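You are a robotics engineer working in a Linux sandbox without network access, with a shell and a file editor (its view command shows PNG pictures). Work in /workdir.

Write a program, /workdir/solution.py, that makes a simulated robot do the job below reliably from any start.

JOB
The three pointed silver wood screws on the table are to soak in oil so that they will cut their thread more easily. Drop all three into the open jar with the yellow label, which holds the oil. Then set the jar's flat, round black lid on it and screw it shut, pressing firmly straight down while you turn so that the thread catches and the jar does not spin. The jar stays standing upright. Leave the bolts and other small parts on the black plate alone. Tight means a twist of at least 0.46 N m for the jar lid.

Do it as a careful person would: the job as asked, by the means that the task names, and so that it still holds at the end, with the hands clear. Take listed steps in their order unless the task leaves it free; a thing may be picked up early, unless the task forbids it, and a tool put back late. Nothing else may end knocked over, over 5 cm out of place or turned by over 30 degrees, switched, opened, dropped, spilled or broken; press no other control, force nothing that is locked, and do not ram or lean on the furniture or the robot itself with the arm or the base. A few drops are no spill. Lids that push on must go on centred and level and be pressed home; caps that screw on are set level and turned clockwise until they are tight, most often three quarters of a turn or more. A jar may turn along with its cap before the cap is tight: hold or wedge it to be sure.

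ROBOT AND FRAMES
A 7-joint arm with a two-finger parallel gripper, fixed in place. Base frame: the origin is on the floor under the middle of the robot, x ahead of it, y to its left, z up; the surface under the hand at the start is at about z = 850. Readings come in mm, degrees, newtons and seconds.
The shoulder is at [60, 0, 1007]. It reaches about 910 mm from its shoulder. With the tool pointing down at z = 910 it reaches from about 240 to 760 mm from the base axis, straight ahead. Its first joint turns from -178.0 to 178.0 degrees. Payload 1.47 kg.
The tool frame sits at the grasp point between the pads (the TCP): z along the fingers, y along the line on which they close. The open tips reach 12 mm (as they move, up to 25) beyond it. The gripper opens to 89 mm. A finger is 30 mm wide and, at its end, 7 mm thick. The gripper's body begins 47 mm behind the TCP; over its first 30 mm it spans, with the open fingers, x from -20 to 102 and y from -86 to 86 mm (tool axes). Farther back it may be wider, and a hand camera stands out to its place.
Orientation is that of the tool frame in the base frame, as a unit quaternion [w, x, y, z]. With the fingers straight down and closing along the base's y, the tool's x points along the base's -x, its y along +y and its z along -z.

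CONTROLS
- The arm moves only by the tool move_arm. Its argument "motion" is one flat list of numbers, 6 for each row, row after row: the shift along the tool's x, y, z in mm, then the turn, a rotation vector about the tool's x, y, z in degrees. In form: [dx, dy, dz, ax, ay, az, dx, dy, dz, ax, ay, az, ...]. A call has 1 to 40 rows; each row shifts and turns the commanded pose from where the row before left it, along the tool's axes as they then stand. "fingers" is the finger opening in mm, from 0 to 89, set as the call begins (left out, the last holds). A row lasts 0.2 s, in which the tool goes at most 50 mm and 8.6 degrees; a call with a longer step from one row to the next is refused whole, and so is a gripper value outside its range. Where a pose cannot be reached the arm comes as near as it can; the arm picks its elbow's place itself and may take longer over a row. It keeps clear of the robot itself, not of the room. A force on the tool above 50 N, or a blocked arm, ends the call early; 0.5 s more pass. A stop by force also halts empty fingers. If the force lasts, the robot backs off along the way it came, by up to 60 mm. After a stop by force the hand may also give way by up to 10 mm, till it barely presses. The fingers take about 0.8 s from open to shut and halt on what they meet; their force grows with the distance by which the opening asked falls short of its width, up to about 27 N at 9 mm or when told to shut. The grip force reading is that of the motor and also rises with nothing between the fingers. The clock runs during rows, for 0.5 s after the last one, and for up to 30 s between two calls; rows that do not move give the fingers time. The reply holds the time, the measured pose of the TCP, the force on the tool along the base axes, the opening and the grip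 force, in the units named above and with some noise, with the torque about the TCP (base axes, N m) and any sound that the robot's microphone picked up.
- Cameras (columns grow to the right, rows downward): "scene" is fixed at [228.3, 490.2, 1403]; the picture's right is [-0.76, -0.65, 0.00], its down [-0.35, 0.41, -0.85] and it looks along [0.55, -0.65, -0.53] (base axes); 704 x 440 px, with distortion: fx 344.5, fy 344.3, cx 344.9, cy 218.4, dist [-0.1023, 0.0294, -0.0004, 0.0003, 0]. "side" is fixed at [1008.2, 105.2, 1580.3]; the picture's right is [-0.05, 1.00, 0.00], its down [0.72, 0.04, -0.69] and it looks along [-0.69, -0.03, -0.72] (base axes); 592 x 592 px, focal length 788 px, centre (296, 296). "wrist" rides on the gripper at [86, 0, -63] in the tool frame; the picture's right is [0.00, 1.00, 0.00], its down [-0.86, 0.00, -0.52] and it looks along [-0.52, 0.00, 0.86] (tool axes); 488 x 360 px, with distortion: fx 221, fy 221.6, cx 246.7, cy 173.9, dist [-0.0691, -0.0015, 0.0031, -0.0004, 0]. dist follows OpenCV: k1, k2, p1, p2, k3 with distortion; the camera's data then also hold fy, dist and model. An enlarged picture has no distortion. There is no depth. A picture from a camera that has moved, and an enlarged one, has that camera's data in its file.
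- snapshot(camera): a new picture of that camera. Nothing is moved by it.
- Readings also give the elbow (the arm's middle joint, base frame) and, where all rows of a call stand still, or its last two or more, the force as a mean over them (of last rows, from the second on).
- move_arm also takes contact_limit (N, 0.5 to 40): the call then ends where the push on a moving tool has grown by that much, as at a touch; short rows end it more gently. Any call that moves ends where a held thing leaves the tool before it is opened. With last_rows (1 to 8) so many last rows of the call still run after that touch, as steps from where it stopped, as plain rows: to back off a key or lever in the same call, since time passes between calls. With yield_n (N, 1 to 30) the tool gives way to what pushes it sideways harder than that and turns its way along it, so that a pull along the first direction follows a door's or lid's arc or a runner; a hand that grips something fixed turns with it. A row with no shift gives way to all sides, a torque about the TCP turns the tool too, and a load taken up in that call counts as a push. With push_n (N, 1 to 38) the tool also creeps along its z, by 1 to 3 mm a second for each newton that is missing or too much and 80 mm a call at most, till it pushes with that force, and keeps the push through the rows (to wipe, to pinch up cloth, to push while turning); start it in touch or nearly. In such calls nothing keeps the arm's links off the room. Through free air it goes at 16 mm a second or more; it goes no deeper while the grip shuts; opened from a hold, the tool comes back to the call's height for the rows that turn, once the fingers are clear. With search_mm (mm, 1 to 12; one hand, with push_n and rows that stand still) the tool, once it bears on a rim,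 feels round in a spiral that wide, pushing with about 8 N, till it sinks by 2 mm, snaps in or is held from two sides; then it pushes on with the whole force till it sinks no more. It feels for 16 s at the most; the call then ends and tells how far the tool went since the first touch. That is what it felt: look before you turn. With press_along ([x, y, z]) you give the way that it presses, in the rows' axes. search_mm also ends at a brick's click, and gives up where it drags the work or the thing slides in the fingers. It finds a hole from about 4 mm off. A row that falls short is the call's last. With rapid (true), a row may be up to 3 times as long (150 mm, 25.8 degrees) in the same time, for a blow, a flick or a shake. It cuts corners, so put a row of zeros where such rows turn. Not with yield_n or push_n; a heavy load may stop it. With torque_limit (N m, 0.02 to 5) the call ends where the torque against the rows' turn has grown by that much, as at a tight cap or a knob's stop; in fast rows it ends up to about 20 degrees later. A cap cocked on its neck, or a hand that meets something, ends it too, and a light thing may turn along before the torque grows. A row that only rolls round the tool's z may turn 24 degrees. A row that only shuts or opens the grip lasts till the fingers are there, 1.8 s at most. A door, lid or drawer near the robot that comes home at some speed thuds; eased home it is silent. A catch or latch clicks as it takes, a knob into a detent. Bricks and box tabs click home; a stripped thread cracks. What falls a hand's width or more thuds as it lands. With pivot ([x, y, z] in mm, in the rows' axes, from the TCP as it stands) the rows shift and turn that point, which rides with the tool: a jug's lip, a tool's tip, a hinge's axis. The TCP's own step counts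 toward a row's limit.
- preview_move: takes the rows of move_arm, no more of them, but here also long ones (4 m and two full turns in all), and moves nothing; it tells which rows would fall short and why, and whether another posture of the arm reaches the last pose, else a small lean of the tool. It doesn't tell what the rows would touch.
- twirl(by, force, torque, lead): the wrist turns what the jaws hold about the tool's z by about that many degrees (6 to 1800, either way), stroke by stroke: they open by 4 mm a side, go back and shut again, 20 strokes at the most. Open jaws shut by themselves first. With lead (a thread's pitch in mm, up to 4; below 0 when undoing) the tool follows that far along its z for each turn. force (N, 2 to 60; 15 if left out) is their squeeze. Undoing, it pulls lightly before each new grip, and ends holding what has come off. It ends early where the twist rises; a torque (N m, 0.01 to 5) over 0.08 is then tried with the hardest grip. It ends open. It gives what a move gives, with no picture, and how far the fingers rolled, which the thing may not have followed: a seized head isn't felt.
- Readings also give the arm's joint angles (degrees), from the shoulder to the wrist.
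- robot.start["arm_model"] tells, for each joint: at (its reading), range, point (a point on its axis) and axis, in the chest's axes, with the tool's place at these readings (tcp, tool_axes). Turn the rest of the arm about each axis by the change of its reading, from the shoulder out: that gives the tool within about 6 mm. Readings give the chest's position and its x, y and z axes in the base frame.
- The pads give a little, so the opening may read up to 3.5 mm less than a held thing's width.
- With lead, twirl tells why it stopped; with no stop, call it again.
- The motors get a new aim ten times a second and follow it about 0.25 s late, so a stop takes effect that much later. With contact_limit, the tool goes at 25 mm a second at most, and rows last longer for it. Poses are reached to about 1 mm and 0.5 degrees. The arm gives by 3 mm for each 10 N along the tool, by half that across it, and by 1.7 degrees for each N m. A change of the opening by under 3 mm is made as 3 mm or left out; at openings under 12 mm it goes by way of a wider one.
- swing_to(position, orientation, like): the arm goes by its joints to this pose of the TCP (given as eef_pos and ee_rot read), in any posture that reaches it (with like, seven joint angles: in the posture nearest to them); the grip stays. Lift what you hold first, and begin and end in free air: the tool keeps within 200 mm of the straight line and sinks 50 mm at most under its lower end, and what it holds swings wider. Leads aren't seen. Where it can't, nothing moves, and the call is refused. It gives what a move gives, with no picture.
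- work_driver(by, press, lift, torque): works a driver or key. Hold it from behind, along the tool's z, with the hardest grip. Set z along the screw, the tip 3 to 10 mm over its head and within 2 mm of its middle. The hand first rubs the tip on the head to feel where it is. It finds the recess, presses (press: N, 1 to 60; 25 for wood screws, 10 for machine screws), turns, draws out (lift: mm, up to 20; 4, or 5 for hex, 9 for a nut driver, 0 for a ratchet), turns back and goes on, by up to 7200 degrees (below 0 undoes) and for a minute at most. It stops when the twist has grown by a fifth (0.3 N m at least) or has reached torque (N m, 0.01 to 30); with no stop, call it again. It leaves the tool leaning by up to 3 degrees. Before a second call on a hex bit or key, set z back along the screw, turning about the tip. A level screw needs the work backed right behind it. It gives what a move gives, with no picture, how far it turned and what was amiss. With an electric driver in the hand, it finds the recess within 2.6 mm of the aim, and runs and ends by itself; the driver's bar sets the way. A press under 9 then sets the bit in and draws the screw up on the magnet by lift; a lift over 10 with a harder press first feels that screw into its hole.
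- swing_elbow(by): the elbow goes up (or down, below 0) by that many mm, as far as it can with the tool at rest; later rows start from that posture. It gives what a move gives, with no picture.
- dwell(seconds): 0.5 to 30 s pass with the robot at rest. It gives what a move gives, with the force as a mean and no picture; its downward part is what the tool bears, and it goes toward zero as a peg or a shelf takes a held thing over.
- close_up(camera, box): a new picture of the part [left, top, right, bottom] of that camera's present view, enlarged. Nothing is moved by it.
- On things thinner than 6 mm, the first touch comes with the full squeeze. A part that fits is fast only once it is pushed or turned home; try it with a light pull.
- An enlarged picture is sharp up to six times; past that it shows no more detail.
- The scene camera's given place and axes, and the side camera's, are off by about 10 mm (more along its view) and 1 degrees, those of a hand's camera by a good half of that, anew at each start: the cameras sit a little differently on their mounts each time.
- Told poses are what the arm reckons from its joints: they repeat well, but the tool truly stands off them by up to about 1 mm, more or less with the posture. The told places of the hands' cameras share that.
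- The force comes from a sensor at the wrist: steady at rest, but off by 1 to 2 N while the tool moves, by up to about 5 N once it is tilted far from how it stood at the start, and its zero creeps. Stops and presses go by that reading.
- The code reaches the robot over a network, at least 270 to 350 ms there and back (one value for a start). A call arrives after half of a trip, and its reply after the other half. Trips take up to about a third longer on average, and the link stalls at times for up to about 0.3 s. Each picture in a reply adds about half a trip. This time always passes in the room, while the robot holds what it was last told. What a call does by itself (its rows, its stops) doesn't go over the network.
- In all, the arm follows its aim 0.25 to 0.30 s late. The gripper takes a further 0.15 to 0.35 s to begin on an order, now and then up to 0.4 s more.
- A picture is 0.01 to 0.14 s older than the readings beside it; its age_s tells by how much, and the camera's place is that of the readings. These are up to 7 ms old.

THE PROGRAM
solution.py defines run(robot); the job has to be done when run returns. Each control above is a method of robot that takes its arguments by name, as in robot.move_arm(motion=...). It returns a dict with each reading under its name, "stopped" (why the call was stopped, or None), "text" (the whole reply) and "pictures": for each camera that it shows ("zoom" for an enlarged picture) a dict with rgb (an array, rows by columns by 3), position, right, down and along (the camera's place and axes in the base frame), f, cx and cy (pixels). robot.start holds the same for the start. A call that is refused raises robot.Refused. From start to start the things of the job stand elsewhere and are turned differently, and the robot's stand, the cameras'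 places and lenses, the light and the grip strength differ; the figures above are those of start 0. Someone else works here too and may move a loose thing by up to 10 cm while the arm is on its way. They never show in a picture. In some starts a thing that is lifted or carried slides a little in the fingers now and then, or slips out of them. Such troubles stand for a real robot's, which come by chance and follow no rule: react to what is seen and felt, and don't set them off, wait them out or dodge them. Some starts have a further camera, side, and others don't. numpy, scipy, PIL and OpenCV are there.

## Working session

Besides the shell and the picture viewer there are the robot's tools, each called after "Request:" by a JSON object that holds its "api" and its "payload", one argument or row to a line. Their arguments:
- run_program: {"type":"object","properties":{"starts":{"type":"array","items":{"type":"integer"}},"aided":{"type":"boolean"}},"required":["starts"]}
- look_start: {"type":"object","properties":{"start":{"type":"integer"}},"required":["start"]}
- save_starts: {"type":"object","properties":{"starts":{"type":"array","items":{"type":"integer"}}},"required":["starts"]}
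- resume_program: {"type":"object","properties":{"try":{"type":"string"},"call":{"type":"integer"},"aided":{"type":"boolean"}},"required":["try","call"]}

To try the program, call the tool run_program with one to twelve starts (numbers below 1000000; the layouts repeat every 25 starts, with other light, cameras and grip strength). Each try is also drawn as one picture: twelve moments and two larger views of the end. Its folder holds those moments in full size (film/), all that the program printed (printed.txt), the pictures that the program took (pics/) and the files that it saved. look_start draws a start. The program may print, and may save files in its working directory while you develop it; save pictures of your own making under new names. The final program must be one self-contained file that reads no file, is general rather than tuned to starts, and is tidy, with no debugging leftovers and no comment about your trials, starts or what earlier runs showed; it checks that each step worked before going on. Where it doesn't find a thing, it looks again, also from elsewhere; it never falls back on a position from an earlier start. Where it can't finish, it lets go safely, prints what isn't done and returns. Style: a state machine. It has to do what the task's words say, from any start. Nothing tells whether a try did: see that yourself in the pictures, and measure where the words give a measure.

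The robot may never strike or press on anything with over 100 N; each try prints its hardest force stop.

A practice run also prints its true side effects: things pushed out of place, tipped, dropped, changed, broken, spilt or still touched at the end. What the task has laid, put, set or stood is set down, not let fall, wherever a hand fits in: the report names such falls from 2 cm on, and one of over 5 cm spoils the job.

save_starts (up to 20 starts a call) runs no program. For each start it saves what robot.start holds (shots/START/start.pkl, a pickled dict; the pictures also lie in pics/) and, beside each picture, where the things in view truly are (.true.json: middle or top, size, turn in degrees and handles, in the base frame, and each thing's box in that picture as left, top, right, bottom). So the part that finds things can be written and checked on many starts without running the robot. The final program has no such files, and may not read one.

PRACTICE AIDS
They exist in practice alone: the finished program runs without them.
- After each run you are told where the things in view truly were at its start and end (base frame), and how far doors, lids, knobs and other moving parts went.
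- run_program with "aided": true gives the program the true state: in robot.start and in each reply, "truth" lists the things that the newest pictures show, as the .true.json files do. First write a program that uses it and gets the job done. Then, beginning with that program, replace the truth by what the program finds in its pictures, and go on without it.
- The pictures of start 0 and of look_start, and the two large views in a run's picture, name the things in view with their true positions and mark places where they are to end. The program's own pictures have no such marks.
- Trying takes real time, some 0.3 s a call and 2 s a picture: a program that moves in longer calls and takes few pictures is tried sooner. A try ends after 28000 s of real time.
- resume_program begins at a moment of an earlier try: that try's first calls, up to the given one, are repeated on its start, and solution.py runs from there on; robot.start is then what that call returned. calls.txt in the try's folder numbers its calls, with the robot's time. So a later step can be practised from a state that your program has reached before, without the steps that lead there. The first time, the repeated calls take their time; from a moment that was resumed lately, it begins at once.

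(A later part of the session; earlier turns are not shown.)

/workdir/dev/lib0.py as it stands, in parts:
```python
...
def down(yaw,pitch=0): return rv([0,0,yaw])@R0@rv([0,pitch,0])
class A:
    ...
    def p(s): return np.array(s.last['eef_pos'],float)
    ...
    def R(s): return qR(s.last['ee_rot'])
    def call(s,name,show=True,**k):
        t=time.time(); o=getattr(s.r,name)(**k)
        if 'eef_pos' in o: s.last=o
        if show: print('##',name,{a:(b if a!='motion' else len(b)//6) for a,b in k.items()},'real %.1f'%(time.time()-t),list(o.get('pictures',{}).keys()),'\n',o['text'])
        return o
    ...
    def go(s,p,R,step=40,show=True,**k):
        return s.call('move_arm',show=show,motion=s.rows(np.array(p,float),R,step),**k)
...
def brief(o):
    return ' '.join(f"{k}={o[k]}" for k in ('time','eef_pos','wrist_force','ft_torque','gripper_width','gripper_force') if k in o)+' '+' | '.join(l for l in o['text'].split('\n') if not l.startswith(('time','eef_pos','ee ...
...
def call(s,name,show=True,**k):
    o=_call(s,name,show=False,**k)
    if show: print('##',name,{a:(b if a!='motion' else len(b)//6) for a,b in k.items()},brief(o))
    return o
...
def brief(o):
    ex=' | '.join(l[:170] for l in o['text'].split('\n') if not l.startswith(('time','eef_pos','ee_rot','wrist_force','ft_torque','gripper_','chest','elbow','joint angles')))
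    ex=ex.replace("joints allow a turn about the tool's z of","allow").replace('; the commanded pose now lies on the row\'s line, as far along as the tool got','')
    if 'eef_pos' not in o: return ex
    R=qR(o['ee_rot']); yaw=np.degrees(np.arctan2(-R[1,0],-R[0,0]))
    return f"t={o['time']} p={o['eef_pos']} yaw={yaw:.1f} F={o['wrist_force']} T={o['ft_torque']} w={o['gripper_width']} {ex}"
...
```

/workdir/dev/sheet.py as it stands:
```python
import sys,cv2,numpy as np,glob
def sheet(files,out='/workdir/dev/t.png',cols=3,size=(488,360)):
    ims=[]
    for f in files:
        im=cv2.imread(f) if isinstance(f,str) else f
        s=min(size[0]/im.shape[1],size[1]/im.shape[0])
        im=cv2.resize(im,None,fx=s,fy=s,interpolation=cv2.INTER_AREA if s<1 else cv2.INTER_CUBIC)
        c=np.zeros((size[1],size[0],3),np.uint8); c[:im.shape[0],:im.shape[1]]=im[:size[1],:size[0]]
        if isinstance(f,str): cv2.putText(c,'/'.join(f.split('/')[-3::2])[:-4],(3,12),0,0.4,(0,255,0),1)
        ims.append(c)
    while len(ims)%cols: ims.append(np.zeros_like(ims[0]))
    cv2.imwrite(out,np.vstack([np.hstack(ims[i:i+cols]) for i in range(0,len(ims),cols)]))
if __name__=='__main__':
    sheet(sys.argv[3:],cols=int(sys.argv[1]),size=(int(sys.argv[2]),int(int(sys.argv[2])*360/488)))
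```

```bash
cd /workdir; cut -c1-200 runs/020_start0/printed.txt | sed 's/## move_arm//' | head -20
```

```text
 {'motion': 3, 'contact_limit': 3} t=62.9 p=[604.4, 191.4, 968.3] yaw=-159.7 lean=[-0.2, 0.1] F=[0.2, 0.0, 0.8] T=[0.03, 0.02, 0.01] w=0.0 | stopped in row 3: the force on the tool changed 
 {'motion': 7, 'push_n': 36} t=65.2 p=[605.0, 190.8, 967.9] yaw=-159.6 lean=[0.3, 0.3] F=[-10.5, 0.0, 36.2] T=[0.0, 0.45, -0.01] w=0.0 mF: [-7.9, 0.22, 26.56] 
 {'motion': 3} t=66.8 p=[606.7, 190.6, 967.9] yaw=-165.5 lean=[0.9, 0.3] F=[-3.3, 0.6, 37.3] T=[-0.07, 0.4, 0.21] w=0.0
       (array([607., 191.]), -97.0, 936.0, 19.0)
 {'motion': 3} t=69.0 p=[607.5, 190.3, 967.8] yaw=-171.2 lean=[0.3, 0.0] F=[-2.2, -0.3, 38.2] T=[0.02, 0.25, 0.31] w=0.0
       (array([607., 191.]), -99.0, 936.0, 18.0)
 {'motion': 3} t=71.1 p=[607.7, 189.7, 967.8] yaw=-177.0 lean=[0.3, 0.4] F=[-2.2, 0.2, 41.0] T=[0.06, 0.2, 0.34] w=0.0
       (array([607., 191.]), -100.0, 936.0, 17.0)
 {'motion': 3} t=73.3 p=[608.0, 189.3, 967.8] yaw=176.7 lean=[0.2, 0.1] F=[-1.5, 0.0, 41.8] T=[0.04, 0.15, 0.38] w=0.0
       (array([607., 191.]), -101.0, 936.0, 16.0)
 {'motion': 3} t=75.5 p=[608.0, 189.1, 968.0] yaw=170.9 lean=[0.1, -0.4] F=[0.3, -0.7, 43.5] T=[0.04, 0.06, 0.42] w=0.0
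       (array([607., 191.]), -102.0, 936.0, 15.0)
 {'motion': 3} t=77.6 p=[608.1, 189.0, 968.0] yaw=164.9 lean=[0.1, 0.2] F=[-1.2, -0.4, 44.8] T=[0.03, 0.08, 0.43] w=0.0
       (array([608., 192.]), -102.0, 936.0, 12.0)
 {'motion': 3} t=79.8 p=[608.4, 189.1, 967.9] yaw=158.9 lean=[0.4, 0.0] F=[-0.3, 0.0, 46.4] T=[0.12, 0.09, 0.4] w=0.0
       (array([608., 192.]), -102.0, 936.0, 8.0)
 {'motion': 3} t=82.1 p=[608.4, 188.9, 968.0] yaw=152.9 lean=[0.1, -0.0] F=[2.0, -0.3, 45.5] T=[0.08, -0.04, 0.4] w=0.0
       (array([609., 192.]), -102.0, 936.0, 3.0)
 {'motion': 3} t=84.1 p=[608.7, 188.9, 967.9] yaw=147.1 lean=[0.1, -0.1] F=[-1.1, -0.3, 47.9] T=[0.06, 0.12, 0.45] w=0.0
       (array([609., 192.]), -103.0, 936.0, 1.0)
```

```bash
cd /workdir
cat > solution.py <<'EOF'
exec(open('/workdir/dev/lib0.py').read())
def run(robot):
    a=A(robot)
    def rel():
        o=a.call('snapshot',show=False,camera='wrist'); d={t['name']:t for t in o['truth']}
        return np.array(d['ink jar']['centre'][:2]),(d['jar lid']['yaw']-d['ink jar']['yaw']+180)%360-180,d['jar lid']['centre'][2],d['ink jar']['yaw']
    g=lambda *x,**k:a.go(*x,show=False,**k)
    def step(ang,n,Ft=46.5,**k):
        o=a.last; R=a.R
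        F=np.array(o['wrist_force']); 
        dz=float(np.clip((Ft-F[2])*0.22,-0.7,1.5))
        w=0.8*np.degrees(np.cross(R[:,2],[0,0,-1]))
        d=np.r_[F[:2]*0.12,0]
        rows=list(np.r_[R.T@d+[0,0,dz],R.T@w+[0,0,min(ang,2)]])+[0,0,0,0,0,ang]*(n-1)
        o=a.call('move_arm',motion=[float(x) for x in rows],show=False,**k)
        r=rel(); print(ang,n,o['wrist_force'],o['ft_torque'],np.round(a.p[:2]-r[0]),r[1],r[3],o['stopped'] or '')
        return o
    for speeds in (((2,6),(4,4),(8,3)),((16,3),),((23,4),)):
        c=np.r_[rel()[0],0]
        g(c+[0,0,990],down(150),fingers=0); R=down(300); g(c+[0,0,990],R); g(c+[0,0,975],R); o=g(c+[0,0,964],R,step=4,contact_limit=3)
        a.call('move_arm',motion=[0]*42,push_n=36,show=False)
        for k in range(5): step(2,2)
        for ang,n in speeds:
            for k in range(4 if ang>20 else 6): step(ang,n)
        a.call('move_arm',motion=[0,0,-35,0,0,0]+[0]*6,show=False)
EOF
```

```text
(no output)
```

Request:
{"api": "resume_program", "payload": {
  "try": "018_start0",
  "call": 17,
  "aided": true
}}

```text
start 0: the program ran to its end; ended at 198 s after 107 calls; force stops 1, the hardest at 56 N; side effects: ink yellow/cap is still touched; picture: runs/021_start0/film.png
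truly, at the start (base frame, mm): wood screw middle [618.0, -42.0, 854.0], turned -128.0 degrees; ink jar middle [604.0, 194.0, 895.0], turned 85.0 degrees; wood screw middle [448.0, 118.0, 854.0], turned 28.0 degrees; wood screw middle [612.0, 78.0, 854.0], turned -138.0 degrees; jar lid middle [368.0, 127.0, 857.0], turned -45.0 degrees
truly, at the end (base frame, mm): wood screw middle [618.0, -42.0, 854.0], turned -128.0 degrees; ink jar middle [611.0, 192.0, 895.0], turned 45.0 degrees; wood screw middle [448.0, 118.0, 854.0], turned 28.0 degrees; wood screw middle [612.0, 78.0, 854.0], turned -138.0 degrees; jar lid middle [611.0, 192.0, 936.0], turned -63.0 degrees; cloth tape roll middle [757.0, 170.0, 874.0], turned -45.0 degrees; short tape strip middle [478.0, 295.0, 855.0], its own corners [[432.0, 327.0, 851.0], [505.0, 247.0, 866.0], [523.0, 263.0, 863.0], [450.0, 343.0, 852.0]], 100% lying open; short tape strip middle [508.0, 324.0, 852.0], its own corners [[456.0, 347.0, 852.0], [545.0, 283.0, 860.0], [559.0, 302.0, 857.0], [470.0, 366.0, 852.0]], 100% lying open; cardboard spacer middle [727.0, 37.0, 852.0], turned -37.0 degrees; ink spatula middle [590.0, 421.0, 857.0], turned 127.0 degrees; release paper middle [424.0, 333.0, 859.0], its own corners [[254.0, 375.0, 863.0], [478.0, 172.0, 893.0], [595.0, 291.0, 862.0], [372.0, 494.0, 887.0]], 100% lying open; long tape strip middle [391.0, 300.0, 857.0], its own corners [[273.0, 377.0, 860.0], [476.0, 192.0, 883.0], [509.0, 225.0, 874.0], [306.0, 411.0, 864.0]], 100% lying open; cardboard spacer middle [769.0, -2.0, 852.0], turned -20.0 degrees; cardboard spacer middle [687.0, -51.0, 852.0], turned -51.0 degrees; short tape strip middle [410.0, 416.0, 856.0], its own corners [[364.0, 447.0, 868.0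], [438.0, 368.0, 851.0], [456.0, 385.0, 851.0], [382.0, 462.0, 871.0]], 100% lying open; cardboard spacer middle [730.0, -87.0, 852.0], turned -33.0 degrees
0.01, 0.12, 0.4] [1. 1.] -102.0 -2.0 
2 6 [0.4, 0.2, 46.6] [0.05, -0.01, 0.43] [1. 1.] -102.0 -10.0 
2 6 [0.2, -0.4, 46.5] [0.02, 0.01, 0.44] [1. 0.] -103.0 -15.0 
2 6 [1.7, 1.6, 46.3] [0.03, 0.04, 0.4] [ 1. -0.] -103.0 -24.0 
2 6 [0.5, 2.3, 46.5] [0.09, -0.12, 0.4] [1. 1.] -103.0 -27.0 
4 4 [-0.3, 0.8, 47.4] [0.05, -0.05, 0.43] [1. 1.] -103.0 -40.0 
4 4 [0.1, 0.3, 45.5] [0.05, -0.01, 0.44] [1. 0.] -104.0 -51.0 
4 4 [0.7, -0.1, 46.9] [0.1, 0.03, 0.44] [2. 1.] -104.0 -62.0 
4 4 [0.8, 0.4, 46.6] [0.02, -0.03, 0.45] [2. 1.] -103.0 -73.0 
4 4 [0.6, 0.6, 47.5] [0.03, -0.06, 0.42] [2. 1.] -104.0 -84.0 
4 4 [0.1, 0.2, 45.9] [-0.02, 0.01, 0.41] [2. 1.] -104.0 -97.0 
8 3 [0.2, 0.0, 47.6] [0.09, 0.0, 0.41] [ 2. -1.] -105.0 -113.0 
8 3 [-1.0, -0.2, 46.4] [0.04, -0.02, 0.4] [ 2. -1.] -105.0 -129.0 
8 3 [-0.5, -0.4, 46.0] [0.06, 0.01, 0.41] [ 1. -2.] -106.0 -145.0 
8 3 [-0.6, 1.2, 46.5] [0.02, -0.01, 0.42] [ 1. -2.] -107.0 -160.0 
8 3 [-0.4, -1.0, 46.2] [0.04, -0.07, 0.4] [ 1. -2.] -108.0 -176.0 
8 3 [-1.2, 1.0, 48.7] [0.06, 0.0, 0.39] [-0. -2.] -108.0 167.0 
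2 2 [-0.1, -0.4, 1.5] [-0.07, -0.03, -0.02] [3. 2.] -108.0 166.0 stopped in row 2: the force on the tool passed its limit at 56 N (the readings are from after the stop); the commanded pose is now the measured one
2 2 [0.4, -0.1, 3.9] [0.09, 0.02, 0.03] [3. 2.] -108.0 166.0 
2 2 [-0.2, 0.5, 6.4] [0.08, 0.01, -0.05] [3. 1.] -108.0 165.0 
2 2 [-0.9, -0.2, 8.1] [0.07, 0.05, 0.05] [3. 1.] -108.0 164.0 
2 2 [0.4, 0.4, 10.3] [0.08, -0.04, 0.08] [4. 1.] -108.0 161.0 
16 3 [-0.6, -1.0, 12.2] [0.0, 0.04, 0.08] [ 3. -1.] -108.0 131.0 
16 3 [-1.1, -1.0, 15.2] [0.05, 0.06, 0.13] [ 2. -4.] -108.0 101.0 
16 3 [0.8, 0.6, 16.7] [-0.02, 0.06, 0.15] [ 0. -5.] -108.0 71.0 
16 3 [0.2, -0.1, 18.8] [0.03, 0.05, 0.14] [-2. -4.] -108.0 40.0 
16 3 [0.2, 0.1, 21.7] [0.05, 0.05, 0.18] [-4. -2.] -108.0 10.0 
16 3 [0.2, -0.8, 24.0] [0.04, 0.05, 0.19] [-4.  1.] -108.0 -21.0 
2 2 [-2.2, 0.5, 36.9] [0.05, 0.05, 0.35] [-0. -1.] -108.0 -24.0 
2 2 [-1.7, 0.4, 38.7] [0.12, 0.1, 0.34] [-1. -0.] -108.0 -27.0 
2 2 [-1.1, 0.9, 40.3] [0.03, 0.0, 0.37] [-0. -0.] -109.0 -30.0 
2 2 [-0.6, 0.7, 41.7] [0.02, 0.05, 0.37] [ 0. -0.] -108.0 -33.0 
2 2 [1.2, 0.4, 43.5] [0.08, -0.03, 0.4] [0. 0.] -108.0 -36.0 
23 4 [-1.8, 0.9, 46.7] [0.04, -0.02, 0.4] [0. 0.] -109.0 -106.0 
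23 4 [1.1, 0.1, 46.2] [0.02, 0.0, 0.42] [ 0. -0.] -109.0 -176.0 
23 4 [0.6, -0.4, 47.1] [0.15, 0.04, 0.4] [-0. -0.] -108.0 114.0 
23 4 [0.2, 0.4, 46.6] [-0.04, 0.04, 0.42] [-0.  0.] -109.0 46.0
```

```bash
cd /workdir; cut -c1-200 runs/021_start0/printed.txt | head -24
```

```text
2 2 [-7.0, -0.3, 36.6] [0.08, 0.23, 0.2] [-1.  1.] -97.0 19.0 
2 2 [-2.8, 1.1, 36.9] [0.05, 0.04, 0.32] [-0.  1.] -99.0 17.0 
2 2 [-1.2, 1.5, 39.1] [0.11, 0.1, 0.37] [-0.  1.] -100.0 15.0 
2 2 [-1.4, 0.9, 40.9] [0.11, 0.05, 0.39] [-0.  1.] -101.0 13.0 
2 2 [-0.4, 1.6, 41.4] [0.06, -0.01, 0.4] [0. 1.] -101.0 10.0 
2 6 [0.3, 1.5, 43.5] [0.04, 0.06, 0.41] [0. 1.] -102.0 5.0 
2 6 [0.1, 0.2, 44.8] [-0.01, 0.12, 0.4] [1. 1.] -102.0 -2.0 
2 6 [0.4, 0.2, 46.6] [0.05, -0.01, 0.43] [1. 1.] -102.0 -10.0 
2 6 [0.2, -0.4, 46.5] [0.02, 0.01, 0.44] [1. 0.] -103.0 -15.0 
2 6 [1.7, 1.6, 46.3] [0.03, 0.04, 0.4] [ 1. -0.] -103.0 -24.0 
2 6 [0.5, 2.3, 46.5] [0.09, -0.12, 0.4] [1. 1.] -103.0 -27.0 
4 4 [-0.3, 0.8, 47.4] [0.05, -0.05, 0.43] [1. 1.] -103.0 -40.0 
4 4 [0.1, 0.3, 45.5] [0.05, -0.01, 0.44] [1. 0.] -104.0 -51.0 
4 4 [0.7, -0.1, 46.9] [0.1, 0.03, 0.44] [2. 1.] -104.0 -62.0 
4 4 [0.8, 0.4, 46.6] [0.02, -0.03, 0.45] [2. 1.] -103.0 -73.0 
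4 4 [0.6, 0.6, 47.5] [0.03, -0.06, 0.42] [2. 1.] -104.0 -84.0 
4 4 [0.1, 0.2, 45.9] [-0.02, 0.01, 0.41] [2. 1.] -104.0 -97.0 
8 3 [0.2, 0.0, 47.6] [0.09, 0.0, 0.41] [ 2. -1.] -105.0 -113.0 
8 3 [-1.0, -0.2, 46.4] [0.04, -0.02, 0.4] [ 2. -1.] -105.0 -129.0 
8 3 [-0.5, -0.4, 46.0] [0.06, 0.01, 0.41] [ 1. -2.] -106.0 -145.0 
8 3 [-0.6, 1.2, 46.5] [0.02, -0.01, 0.42] [ 1. -2.] -107.0 -160.0 
8 3 [-0.4, -1.0, 46.2] [0.04, -0.07, 0.4] [ 1. -2.] -108.0 -176.0 
8 3 [-1.2, 1.0, 48.7] [0.06, 0.0, 0.39] [-0. -2.] -108.0 167.0 
2 2 [-0.1, -0.4, 1.5] [-0.07, -0.03, -0.02] [3. 2.] -108.0 166.0 stopped in row 2: the force on the tool passed its limit at 56 N (the readings are from after the stop); the commanded pose is now the 
```

```bash
cd /workdir
cat > solution.py <<'EOF'
exec(open('/workdir/dev/lib0.py').read())
def run(robot):
    a=A(robot)
    def rel():
        o=a.call('snapshot',show=False,camera='wrist'); d={t['name']:t for t in o['truth']}
        return np.array(d['ink jar']['centre'][:2]),(d['jar lid']['yaw']-d['ink jar']['yaw']+180)%360-180,d['jar lid']['centre'][2],d['ink jar']['yaw']
    g=lambda *x,**k:a.go(*x,show=False,**k)
    def step(ang,n,Ft=45.5,lim=None):
        o=a.last; R=a.R
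        F=np.array(o['wrist_force']); 
        dz=float(np.clip((Ft-F[2])*0.22,-0.7,1.5))
        w=0.8*np.degrees(np.cross(R[:,2],[0,0,-1]))
        d=np.r_[F[:2]*0.12,0]
        rows=list(np.r_[R.T@d+[0,0,dz],R.T@w+[0,0,min(ang,2)]])+[0,0,0,0,0,ang]*(n-1)
        k={'torque_limit':max(0.02,lim-o['ft_torque'][2])} if lim else {}
        o=a.call('move_arm',motion=[float(x) for x in rows],show=False,**k)
        r=rel(); print(ang,n,lim,o['time'],o['wrist_force'],o['ft_torque'],np.round(a.p[:2]-r[0]),r[1],r[3],o['stopped'] or '')
        return o
    c=np.r_[rel()[0],0]
    g(c+[0,0,990],down(150),fingers=0); R=down(300); g(c+[0,0,990],R); g(c+[0,0,975],R); o=g(c+[0,0,964],R,step=4,contact_limit=3)
    a.call('move_arm',motion=[0]*42,push_n=36,show=False)
    for k in range(7): step(2,2)
    for lim in (0.7,0.7,0.7,0.62,0.62,0.62,0.56,0.56,0.56,0.52,0.52,0.52,0.48,0.48,0.48):
        o=step(8,3,lim=lim)
        if o['stopped']: break
    a.call('move_arm',motion=[0,0,-35,0,0,0]+[0]*6,show=False)
EOF
```

```text
(no output)
```

Request:
{"api": "resume_program", "payload": {
  "try": "018_start0",
  "call": 17,
  "aided": true
}}

```text
start 0: the program ran to its end; ended at 115 s after 47 calls; force stops 0; side effects: none; picture: runs/022_start0/film.png
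truly, at the start (base frame, mm): wood screw middle [618.0, -42.0, 854.0], turned -128.0 degrees; ink jar middle [604.0, 194.0, 895.0], turned 85.0 degrees; wood screw middle [448.0, 118.0, 854.0], turned 28.0 degrees; wood screw middle [612.0, 78.0, 854.0], turned -138.0 degrees; jar lid middle [368.0, 127.0, 857.0], turned -45.0 degrees
truly, at the end (base frame, mm): wood screw middle [618.0, -42.0, 854.0], turned -128.0 degrees; ink jar middle [607.0, 191.0, 895.0], turned 171.0 degrees; wood screw middle [448.0, 118.0, 854.0], turned 28.0 degrees; wood screw middle [612.0, 78.0, 854.0], turned -138.0 degrees; jar lid middle [607.0, 191.0, 936.0], turned 60.0 degrees; cloth tape roll middle [757.0, 170.0, 874.0], turned -45.0 degrees; short tape strip middle [478.0, 295.0, 855.0], its own corners [[432.0, 327.0, 851.0], [505.0, 247.0, 866.0], [523.0, 263.0, 863.0], [450.0, 343.0, 852.0]], 100% lying open; short tape strip middle [508.0, 324.0, 852.0], its own corners [[456.0, 347.0, 852.0], [545.0, 283.0, 860.0], [559.0, 302.0, 857.0], [470.0, 366.0, 852.0]], 100% lying open; cardboard spacer middle [727.0, 37.0, 852.0], turned -37.0 degrees; ink spatula middle [590.0, 421.0, 857.0], turned 127.0 degrees; release paper middle [424.0, 333.0, 859.0], its own corners [[254.0, 375.0, 863.0], [478.0, 172.0, 893.0], [595.0, 291.0, 862.0], [372.0, 494.0, 887.0]], 100% lying open; long tape strip middle [391.0, 300.0, 857.0], its own corners [[273.0, 377.0, 860.0], [476.0, 192.0, 883.0], [509.0, 225.0, 874.0], [306.0, 411.0, 864.0]], 100% lying open; cardboard spacer middle [769.0, -2.0, 852.0], turned -20.0 degrees; cardboard spacer middle [687.0, -51.0, 852.0], turned -51.0 degrees; short tape strip middle [410.0, 416.0, 856.0], its own corners [[364.0, 447.0, 868.0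], [438.0, 368.0, 851.0], [456.0, 385.0, 851.0], [382.0, 462.0, 871.0]], 100% lying open; short tape strip middle [380.0, 387.0, 854.0], its own corners [[329.0, 411.0, 861.0], [416.0, 344.0, 852.0], [430.0, 363.0, 851.0], [345.0, 429.0, 865.0]], 100% lying open
2 2 None 70.8 [-7.0, -0.3, 36.6] [0.08, 0.23, 0.2] [-1.  1.] -97.0 19.0 
2 2 None 72.7 [-2.8, 1.1, 36.9] [0.05, 0.04, 0.32] [-0.  1.] -99.0 17.0 
2 2 None 74.6 [-1.1, 1.6, 39.0] [0.11, 0.07, 0.36] [-0.  1.] -100.0 14.0 
2 2 None 76.7 [-1.2, 1.0, 40.7] [0.09, 0.08, 0.38] [-0.  1.] -101.0 13.0 
2 2 None 78.6 [-0.8, 1.9, 41.9] [0.08, 0.0, 0.36] [0. 1.] -101.0 10.0 
2 2 None 80.6 [0.9, 1.4, 42.4] [0.08, 0.02, 0.38] [0. 1.] -101.0 10.0 
2 2 None 82.7 [0.0, 1.4, 43.9] [0.02, -0.02, 0.42] [0. 1.] -101.0 9.0 
8 3 0.7 84.9 [-1.9, -0.1, 46.0] [0.08, 0.04, 0.34] [1. 1.] -103.0 -6.0 
8 3 0.7 87.0 [0.4, -0.2, 44.8] [0.05, 0.01, 0.37] [1. 0.] -105.0 -22.0 
8 3 0.7 89.4 [0.9, -0.2, 44.9] [0.03, 0.02, 0.43] [ 2. -0.] -107.0 -36.0 
8 3 0.62 91.5 [-0.7, -0.5, 45.9] [0.01, 0.04, 0.44] [ 1. -0.] -107.0 -53.0 
8 3 0.62 93.6 [0.4, 0.3, 46.4] [0.01, 0.02, 0.43] [ 1. -0.] -108.0 -69.0 
8 3 0.62 95.9 [1.1, 0.0, 45.9] [0.05, -0.02, 0.44] [ 1. -1.] -109.0 -85.0 
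8 3 0.56 98.0 [-0.5, -0.7, 46.3] [0.0, -0.03, 0.42] [ 1. -1.] -109.0 -101.0 
8 3 0.56 100.6 [0.2, 0.4, 46.6] [0.03, 0.01, 0.42] [ 1. -1.] -110.0 -117.0 
8 3 0.56 102.7 [1.2, 0.3, 45.9] [-0.01, 0.02, 0.42] [ 1. -1.] -111.0 -133.0 
8 3 0.52 105.4 [-0.4, -0.2, 45.1] [-0.07, -0.02, 0.41] [ 0. -1.] -111.0 -149.0 
8 3 0.52 108.0 [0.0, -0.1, 46.3] [-0.04, 0.07, 0.41] [ 0. -2.] -111.0 -164.0 
8 3 0.52 110.5 [-1.5, -0.4, 46.4] [0.07, -0.03, 0.44] [-1. -1.] -111.0 -177.0 
8 3 0.48 113.0 [-1.2, -0.2, 3.3] [-0.01, 0.05, -0.02] [-0. -1.] -111.0 171.0 stopped in row 3: the torque grew by the amount asked; the commanded pose is now the measured one
```

```bash
cd /workdir
sed -n 66,84p runs/021_start0/calls.txt; cat > solution.py <<'EOF'
exec(open('/workdir/dev/lib0.py').read())
def run(robot):
    a=A(robot); print(brief(robot.start))
    c=np.r_[609,190,0]; 
    g=a.go
    a.call('move_arm',motion=[0,0,-35,0,0,0]+[0]*6)
    g(c+[0,0,990],down(150),fingers=0); R=down(300); g(c+[0,0,990],R); g(c+[0,0,975],R); o=g(c+[0,0,964],R,step=4,contact_limit=3)
    a.call('move_arm',motion=[0]*42,push_n=36)
    a.call('move_arm',motion=[0]*12)
EOF
```

```text
66 120.1 s move_arm
67 120.5 s snapshot
68 122.3 s move_arm
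69 122.7 s snapshot
70 124.3 s move_arm
71 124.7 s snapshot
72 129.2 s move_arm
73 133.9 s move_arm
74 135.2 s move_arm
75 136.9 s move_arm
76 139.2 s move_arm
77 140.5 s move_arm
78 140.8 s snapshot
79 142.4 s move_arm
80 143.0 s snapshot
81 144.7 s move_arm
82 145.1 s snapshot
83 146.7 s move_arm
84 147.2 s snapshot
```

Request:
{"api": "resume_program", "payload": {
  "try": "021_start0",
  "call": 69,
  "aided": true
}}

```text
start 0: the program ran to its end; ended at 140 s after 7 calls; force stops 0; side effects: ink yellow/cap is still touched; picture: runs/023_start0/film.png
truly, at the start (base frame, mm): wood screw middle [618.0, -42.0, 854.0], turned -128.0 degrees; ink jar middle [604.0, 194.0, 895.0], turned 85.0 degrees; wood screw middle [448.0, 118.0, 854.0], turned 28.0 degrees; wood screw middle [612.0, 78.0, 854.0], turned -138.0 degrees; jar lid middle [368.0, 127.0, 857.0], turned -45.0 degrees
truly, at the end (base frame, mm): wood screw middle [618.0, -42.0, 854.0], turned -128.0 degrees; ink jar middle [605.0, 193.0, 896.0], turned 166.0 degrees; wood screw middle [448.0, 118.0, 854.0], turned 28.0 degrees; wood screw middle [612.0, 78.0, 854.0], turned -138.0 degrees; jar lid middle [607.0, 193.0, 937.0], turned 58.0 degrees; cloth tape roll middle [757.0, 170.0, 874.0], turned -45.0 degrees; short tape strip middle [478.0, 295.0, 855.0], its own corners [[432.0, 327.0, 851.0], [505.0, 247.0, 866.0], [523.0, 263.0, 863.0], [450.0, 343.0, 852.0]], 100% lying open; short tape strip middle [508.0, 324.0, 852.0], its own corners [[456.0, 347.0, 852.0], [545.0, 283.0, 860.0], [559.0, 302.0, 857.0], [470.0, 366.0, 852.0]], 100% lying open; cardboard spacer middle [727.0, 37.0, 852.0], turned -37.0 degrees; ink spatula middle [590.0,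 421.0, 857.0], turned 127.0 degrees; release paper middle [424.0, 333.0, 859.0], its own corners [[254.0, 375.0, 863.0], [478.0, 172.0, 893.0], [595.0, 291.0, 862.0], [372.0, 494.0, 887.0]], 100% lying open; long tape strip middle [391.0, 300.0, 857.0], its own corners [[273.0, 377.0, 860.0], [476.0, 192.0, 883.0], [509.0, 225.0, 874.0], [306.0, 411.0, 864.0]], 100% lying open; cardboard spacer middle [687.0, -51.0, 852.0], turned -51.0 degrees; short tape strip middle [410.0, 416.0, 856.0], its own corners [[364.0, 447.0, 868.0], [438.0, 368.0, 851.0], [456.0, 385.0, 851.0], [382.0, 462.0, 871.0]], 100% lying open; cardboard spacer middle [730.0, -87.0, 852.0], turned -33.0 degrees; short tape strip middle [380.0, 387.0, 854.0], its own corners [[329.0, 411.0, 861.0], [416.0, 344.0, 852.0], [430.0, 363.0, 851.0], [345.0, 429.0, 865.0]], 100% lying open
t=122.7 p=[606.4, 190.0, 968.0] yaw=16.8 lean=[0.0, 0.0] F=[-0.4, 1.2, 48.1] T=[0.03, 0.0, 0.38] w=0.0 taken
## move_arm {'motion': 2} t=124.3 p=[602.8, 192.6, 970.3] yaw=16.1 lean=[-2.2, -0.2] F=[0.0, 0.0, 0.4] T=[0.01, -0.01, 0.0] w=0.0
## move_arm {'motion': 17, 'fingers': 0} t=128.6 p=[609.1, 189.5, 991.0] yaw=150.1 lean=[-0.0, -0.1] F=[0.0, 0.0, 0.2] T=[0.01, -0.01, 0.0] w=0.0
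## move_arm {'motion': 19} t=133.4 p=[609.8, 189.2, 989.0] yaw=-59.9 lean=[0.3, -0.0] F=[0.2, -0.1, 0.0] T=[0.02, 0.02, 0.0] w=0.0
## move_arm {'motion': 1} t=134.5 p=[608.5, 189.8, 974.7] yaw=-60.1 lean=[-0.1, 0.5] F=[0.3, 0.0, 0.4] T=[0.0, 0.05, -0.01] w=0.0
## move_arm {'motion': 3, 'contact_limit': 3} t=136.2 p=[608.2, 191.1, 968.4] yaw=-60.1 lean=[-0.2, -0.3] F=[-0.2, -0.3, 1.0] T=[0.04, 0.03, 0.0] w=0.0 | stopped in row 3: the force on the tool changed by as much as was asked
## move_arm {'motion': 7, 'push_n': 36} t=138.6 p=[611.8, 190.7, 968.4] yaw=-60.0 lean=[0.8, 0.7] F=[-9.2, -1.0, 35.5] T=[0.17, 0.31, 0.0] w=0.0 mF: [-6.56, -0.96, 25.32] 
## move_arm {'motion': 2} t=139.9 p=[611.8, 190.7, 968.4] yaw=-60.0 lean=[0.8, 0.7] F=[-9.0, -1.2, 35.3] T=[0.2, 0.33, 0.0] w=0.0 mF: [-9.03, -1.16, 35.44]
```

```bash
cd /workdir
ls shots/0 shots/0/pics; python3 dev/sheet.py 3 488 shots/{0,1,2,3,5,12}/pics/*wrist.png; cat shots/0/pics/*wrist.json; python3 - <<'EOF'
import pickle
s=pickle.load(open('/workdir/shots/0/start.pkl','rb'))
print(s.keys()); print({k:(v if k!='rgb' else v.shape) for k,v in s['pictures']['wrist'].items()}); print(s['arm_model'])
EOF
```

```text
shots/0:
pics
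start.pkl

shots/0/pics:
000_scene.json
000_scene.png
000_scene.true.json
000_side.json
000_side.png
000_side.true.json
000_wrist.json
000_wrist.png
000_wrist.true.json
{"position": [304.8, -30.7, 1255.2], "right": [-0.0023, 1.0, -0.0004], "down": [0.855, 0.0022, 0.5187], "along": [0.5187, 0.0009, -0.855], "f": 221.0, "cx": 246.7, "cy": 173.9, "fy": 221.6, "dist": [-0.0691, -0.0015, 0.0031, -0.0004, 0], "model": "radial", "age_s": 0.038}dict_keys(['stopped', 'text', 'time', 'eef_pos', 'ee_rot', 'wrist_force', 'ft_torque', 'gripper_width', 'gripper_force', 'joint angles', 'elbow', 'chest position', 'chest axes', 'pictures', 'arm_model'])
{'position': array([ 304.8,  -30.7, 1255.2]), 'right': array([-2.3e-03,  1.0e+00, -4.0e-04]), 'down': array([0.855 , 0.0022, 0.5187]), 'along': array([ 0.5187,  0.0009, -0.855 ]), 'f': 221.0, 'cx': 246.7, 'cy': 173.9, 'fy': 221.6, 'dist': array([-0.0691, -0.0015,  0.0031, -0.0004,  0.    ]), 'model': 'radial', 'age_s': 0.038, 'rgb': (360, 488, 3)}
{'at': [-86.4, -43.55, 42.54, 99.41, 30.32, 112.46, 139.82], 'range': [[-175.0, 175.0], [-116.0, 118.0], [-175.0, 175.0], [-3.0, 181.0], [-175.0, 175.0], [-95.0, 178.0], [-175.0, 175.0]], 'point': [[60.0, 0.0, 0.0], [60.0, 0.0, 0.0], [47.3, 201.5, 212.4], [84.5, 175.7, 239.0], [331.9, 17.8, 431.8], [331.9, 17.8, 431.8], [390.1, -31.2, 334.8]], 'axis': [[0.0, 0.0, 1.0], [0.998, 0.0628, 0.0], [-0.0433, 0.6876, 0.7248], [0.7046, 0.5353, -0.4658], [0.7058, -0.5964, 0.3824], [0.6451, 0.7641, 0.0008], [0.0007, 0.0005, -1.0]], 'slides': [False, False, False, False, False, False, False], 'tcp': [390.2, -31.1, 185.0], 'tool_axes': [[-1.0, -0.0001, -0.0007], [-0.0001, 1.0, 0.0005], [0.0007, 0.0005, -1.0]]}
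```

View /workdir/dev/t.png

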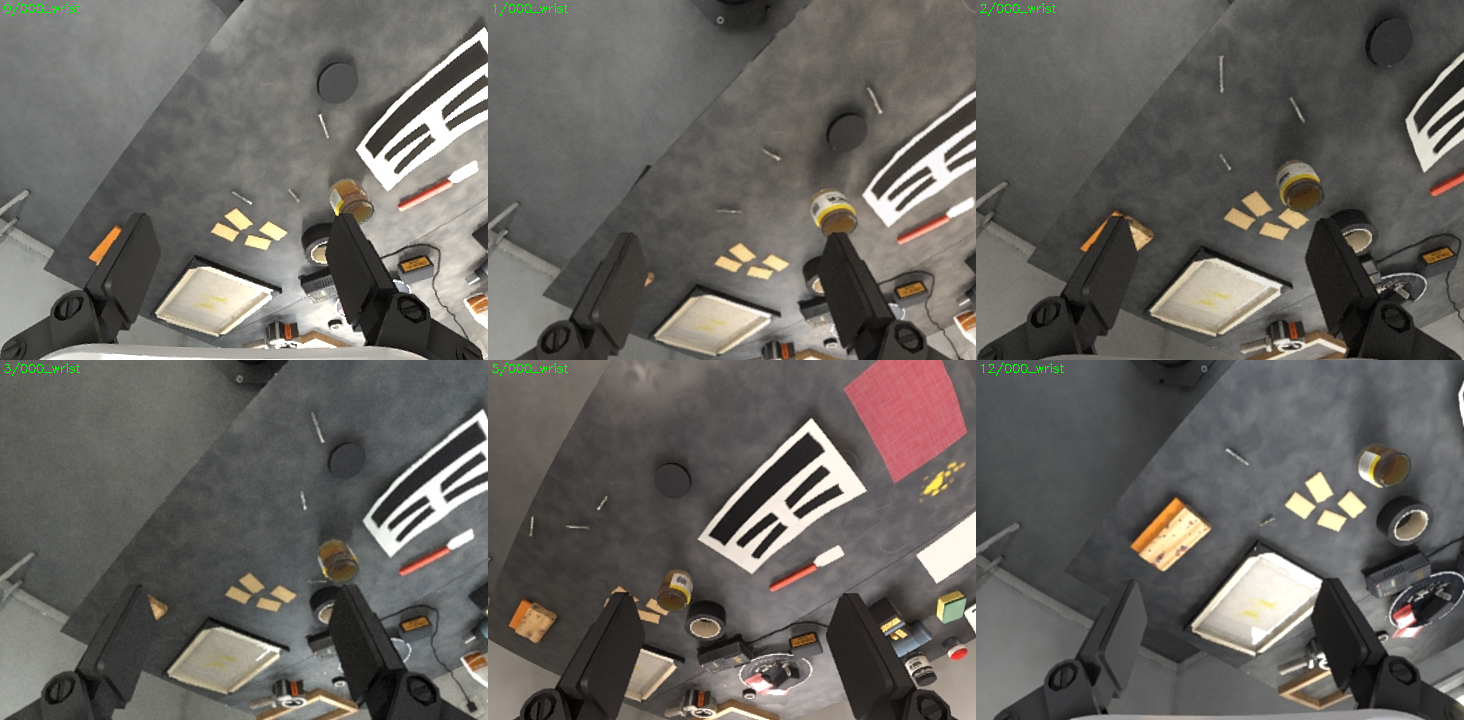

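```bash
cd /workdir; python3 - <<'EOF'
import pickle,json,glob,numpy as np
names=set()
for i in range(15):
    s=pickle.load(open(f'shots/{i}/start.pkl','rb'))
    T=[]
    for f in glob.glob(f'shots/{i}/pics/*.true.json'):
        d=json.load(open(f)); d=d if isinstance(d,list) else d.get('things',d)
        T+=d
    seen={}
    for t in T:
        names.add(t['name'])
        if 'centre' in t: seen[(t['name'],tuple(t['centre']))]=t
    def pol(c): return '%4d@%4d'%(np.hypot(c[0]-60,c[1]),np.degrees(np.arctan2(c[1],c[0]-60)))
    print(i,np.round(s['eef_pos']).astype(int),s['ee_rot'],'J',[pol(c) for n,c in seen if n=='ink jar'],'L',[pol(c) for n,c in seen if n=='jar lid'],'S',[pol(c) for n,c in seen if n=='wood screw'],'side' in s['pictures'])
print(names)
print([t for t in T if t['name']=='wood screw'][:3])
EOF
```

```text
0 [ 390  -31 1192] [0.0, 0.0, 1.0, 0.0] J [' 577@  19'] L [' 333@  22'] S [' 559@  -4', ' 405@  16', ' 557@   8'] True
1 [ 391   -2 1161] [0.0, 0.0, 1.0, 0.0] J [' 571@  20'] L [' 426@  27'] S [' 395@  36', ' 559@  -1', ' 427@   8'] True
2 [ 463 -124 1165] [0.001, 0.0, 1.0, -0.001] J [' 553@   1'] L [' 333@  22'] S [' 420@   0', ' 387@ -19', ' 535@ -13'] True
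3 [ 391  -30 1220] [0.001, 0.0, 1.0, -0.001] J [' 587@  17'] L [' 379@  25'] S [' 300@  19', ' 672@  13', ' 435@  11'] True
4 [ 375 -167 1163] [0.0, 0.0, 1.0, 0.0] J [' 612@   9'] L [' 398@  18'] S [' 401@ -12', ' 332@   7', ' 709@ -16'] True
5 [ 392  246 1218] [0.0, 0.0, 1.0, 0.0] J [' 646@   9'] L [' 398@  18'] S [' 493@ -12', ' 526@ -24', ' 424@  -3'] True
6 [ 389   46 1194] [-0.001, 0.0, 1.0, 0.0] J [' 659@   3'] L [' 466@  15'] S [' 310@   9', ' 431@ -14', ' 512@   4'] True
7 [ 318  -34 1235] [0.0, 0.0, 1.0, 0.0] J [' 619@   6'] L [] S [' 471@  32', ' 546@ -11', ' 734@ -20'] True
8 [ 305   98 1232] [0.0, 0.0, 1.0, 0.0] J [' 574@   9'] L [' 382@   8'] S [' 385@  -7', ' 685@ -16', ' 499@ -30'] True
9 [ 305   98 1168] [0.0, 0.0, 1.0, 0.0] J [' 578@  15'] L [' 355@  15'] S [' 281@   1', ' 668@   3', ' 764@ -27'] True
10 [ 370   18 1226] [0.0, -0.001, 1.0, 0.0] J [' 591@  10'] L [' 333@  22'] S [' 424@ -17', ' 605@ -14', ' 670@ -23'] True
11 [ 376  256 1187] [0.001, -0.001, 1.0, -0.001] J [' 621@   4'] L [' 398@  18'] S [' 586@ -11', ' 641@ -15', ' 405@ -15'] True
12 [ 402  230 1248] [0.0, 0.0, 1.0, 0.0] J [' 652@  57'] L [] S [' 445@  85', ' 436@  36', ' 601@  33'] True
13 [ 375  114 1245] [0.0, 0.0, 1.0, 0.0] J [' 648@  -4'] L [' 424@  12'] S [' 427@ -15', ' 654@  14', ' 464@ -12'] True
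14 [ 293  130 1195] [0.001, 0.0, 1.0, 0.0] J [' 611@  22'] L [' 333@  22'] S [' 419@   9', ' 561@ -25', ' 571@   7'] True
{'wood screw', 'short tape strip', 'cardboard spacer', 'ink jar', 'long tape strip', 'jar lid', 'release paper'}
[{'name': 'wood screw', 'centre': [474.0, 70.0, 854.0], 'size': [55.0, 8.0, 9.0], 'yaw': 139.0, 'tilt': 2, 'foot_top_z': [848.0, 859.0], 'box': [208, 174, 225, 192]}, {'name': 'wood screw', 'centre': [568.0, -240.0, 854.0], 'size': [56.0, 8.0, 9.0], 'yaw': 109.0, 'tilt': 2, 'foot_top_z': [848.0, 859.0], 'box': [85, 210, 105, 219]}, {'name': 'wood screw', 'centre': [627.0, 71.0, 854.0], 'size': [38.0, 8.0, 9.0], 'yaw': 2.0, 'tilt': 3, 'foot_top_z': [848.0, 859.0]}]
```

```bash
cd /workdir; python3 - <<'EOF'
import pickle
for i in range(15):
    s=pickle.load(open(f'shots/{i}/start.pkl','rb'))
    print(i,s['joint angles'],s['elbow'],{k:(v['rgb'].shape,v['f']) for k,v in s['pictures'].items()})
print(s['text'])
EOF
cat > solution.py <<'EOF'
exec(open('/workdir/dev/lib0.py').read())
import cv2
def run(robot):
    a=A(robot)
    c=robot.start['pictures']['scene']
    p=np.array([420,270,1130.])
    k=0
    for yaw,w in ((130,22),(130,89),(220,22),(40,22)):
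        a.go(p,down(yaw),fingers=w,show=False)
        o=a.call('snapshot',show=False,camera='scene')
        cv2.imwrite(f'g{k}.png',o['pictures']['scene']['rgb'][...,::-1]); k+=1
EOF
```

```text
0 [-86.4, -43.5, 42.5, 99.4, 30.3, 112.5, 139.8] [84.0, 175.9, 1246.0] {'scene': ((440, 704, 3), 344.5), 'wrist': ((360, 488, 3), 221.0), 'side': ((592, 592, 3), 788.3)}
1 [-78.3, -45.8, 42.5, 106.6, 30.6, 107.9, 144.6] [57.9, 185.9, 1239.0] {'scene': ((440, 704, 3), 408.8), 'wrist': ((360, 488, 3), 221.0), 'side': ((592, 592, 3), 651.2)}
2 [-58.6, -10.3, 36.0, 93.0, 6.1, 95.3, 157.5] [81.1, 24.9, 1302.9] {'scene': ((440, 704, 3), 388.6), 'wrist': ((360, 488, 3), 221.0), 'side': ((592, 592, 3), 706.1)}
3 [-99.8, -47.4, 43.0, 91.0, 36.2, 121.6, 133.5] [128.0, 181.0, 1232.9] {'scene': ((440, 704, 3), 401.6), 'wrist': ((360, 488, 3), 221.0), 'side': ((592, 592, 3), 791.7)}
4 [-36.2, -20.6, 6.1, 104.9, 2.2, 95.6, 149.7] [20.0, 37.0, 1300.1] {'scene': ((440, 704, 3), 359.0), 'wrist': ((360, 488, 3), 221.0), 'side': ((592, 592, 3), 701.2)}
5 [35.6, -5.3, 0.9, 80.8, 0.1, 104.5, -143.5] [79.7, 14.9, 1304.1] {'scene': ((440, 704, 3), 385.4), 'wrist': ((360, 488, 3), 221.0), 'side': ((592, 592, 3), 774.2)}
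6 [79.2, -37.6, -40.7, 99.6, -24.9, 109.0, -143.6] [66.0, -151.1, 1263.0] {'scene': ((440, 704, 3), 375.3), 'wrist': ((360, 488, 3), 221.0), 'side': ((592, 592, 3), 764.3)}
7 [-84.5, -46.7, 31.2, 97.2, 26.4, 122.1, 132.8] [70.0, 183.9, 1241.1] {'scene': ((440, 704, 3), 350.4), 'wrist': ((360, 488, 3), 221.0), 'side': ((592, 592, 3), 652.1)}
8 [71.8, -37.3, -24.6, 99.4, -16.1, 114.5, -135.0] [37.0, -139.0, 1269.0] {'scene': ((440, 704, 3), 396.3), 'wrist': ((360, 488, 3), 221.0), 'side': ((592, 592, 3), 619.7)}
9 [65.7, -42.7, -23.1, 115.0, -15.9, 104.8, -135.9] [12.1, -157.0, 1254.9] {'scene': ((440, 704, 3), 319.0), 'wrist': ((360, 488, 3), 221.0), 'side': ((592, 592, 3), 601.7)}
10 [90.0, -45.4, -39.5, 93.3, -31.7, 120.5, -137.6] [93.0, -179.9, 1242.0] {'scene': ((440, 704, 3), 328.7), 'wrist': ((360, 488, 3), 221.0), 'side': ((592, 592, 3), 649.1)}
11 [38.4, -9.5, 0.6, 90.6, 0.0, 98.9, -141.1] [62.0, 2.9, 1305.1] {'scene': ((440, 704, 3), 338.7), 'wrist': ((360, 488, 3), 221.0), 'side': ((592, 592, 3), 629.5)}
12 [33.7, -1.8, 0.2, 71.0, 0.0, 110.8, -146.1] [95.9, 23.9, 1302.1] {'scene': ((440, 704, 3), 300.8), 'wrist': ((360, 488, 3), 221.0), 'side': ((592, 592, 3), 584.7)}
13 [82.8, -26.4, -39.2, 86.5, -17.8, 113.5, -140.6] [81.2, -96.9, 1288.1] {'scene': ((440, 704, 3), 344.2), 'wrist': ((360, 488, 3), 221.0), 'side': ((592, 592, 3), 663.3)}
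14 [56.4, -36.1, -14.9, 108.9, -9.1, 106.0, -138.2] [-2.2, -116.8, 1274.0] {'scene': ((440, 704, 3), 264.7), 'wrist': ((360, 488, 3), 221.0), 'side': ((592, 592, 3), 588.7)}
time: 0.0
eef_pos: [293.4, 129.7, 1195.1]
ee_rot: [0.001, 0.0, 1.0, 0.0]
wrist_force: [0.0, 0.0, 0.0]
ft_torque: [0.0, 0.0, 0.0]
gripper_width: 88.7
gripper_force: 0.0
joint angles: [56.4, -36.1, -14.9, 108.9, -9.1, 106.0, -138.2]
elbow: [-2.2, -116.8, 1274.0]
chest position: [-0.1, -0.1, 1007.0]
chest axes: [[1.0, 0.0, 0.0], [0.0, 1.0, 0.0], [0.0, 0.0, 1.0]]
```

Request:
{"api": "run_program", "payload": {
  "starts": [0],
  "aided": true
}}

```text
start 0: the program ran to its end; ended at 18 s after 8 calls; force stops 0; side effects: none; picture: runs/024_start0/film.png
truly, at the start (base frame, mm): wood screw middle [618.0, -42.0, 854.0], turned -128.0 degrees; ink jar middle [604.0, 194.0, 895.0], turned 85.0 degrees; wood screw middle [448.0, 118.0, 854.0], turned 28.0 degrees; wood screw middle [612.0, 78.0, 854.0], turned -138.0 degrees; jar lid middle [368.0, 127.0, 857.0], turned -45.0 degrees
truly, at the end (base frame, mm): wood screw middle [618.0, -42.0, 854.0], turned -128.0 degrees; ink jar middle [604.0, 194.0, 895.0], turned 85.0 degrees; wood screw middle [448.0, 118.0, 854.0], turned 28.0 degrees; wood screw middle [612.0, 78.0, 854.0], turned -138.0 degrees; long tape strip middle [391.0, 300.0, 857.0], its own corners [[273.0, 377.0, 860.0], [476.0, 192.0, 883.0], [509.0, 225.0, 874.0], [306.0, 411.0, 864.0]], 100% lying open; release paper middle [424.0, 333.0, 859.0], its own corners [[254.0, 375.0, 863.0], [478.0, 172.0, 893.0], [595.0, 291.0, 862.0], [372.0, 494.0, 887.0]], 100% lying open; short tape strip middle [478.0, 295.0, 855.0], its own corners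 [[432.0, 327.0, 851.0], [505.0, 247.0, 866.0], [523.0, 263.0, 863.0], [450.0, 343.0, 852.0]], 100% lying open; short tape strip middle [508.0, 324.0, 852.0], its own corners [[456.0, 347.0, 852.0], [545.0, 283.0, 860.0], [559.0, 302.0, 857.0], [470.0, 366.0, 852.0]], 100% lying open; short tape strip middle [380.0, 387.0, 854.0], its own corners [[329.0, 411.0, 861.0], [416.0, 344.0, 852.0], [430.0, 363.0, 851.0], [345.0, 429.0, 865.0]], 100% lying open; jar lid middle [368.0, 127.0, 857.0], turned -45.0 degrees; short tape strip middle [410.0, 416.0, 856.0], its own corners [[364.0, 447.0, 868.0], [438.0, 368.0, 851.0], [456.0, 385.0, 851.0], [382.0, 462.0, 871.0]], 100% lying open; ink spatula middle [590.0, 421.0, 857.0], turned 127.0 degrees; cloth tape roll middle [757.0, 170.0, 874.0], turned -45.0 degrees; fabric patch middle [230.0, 564.0, 851.0], its own corners [[206.0, 425.0, 851.0], [368.0, 573.0, 851.0], [254.0, 699.0, 851.0], [92.0, 552.0, 851.0]], 100% lying open
```

```bash
cd /workdir; python3 dev/sheet.py 2 704 runs/024_start0/g?.png
```

```text
(no output)
```

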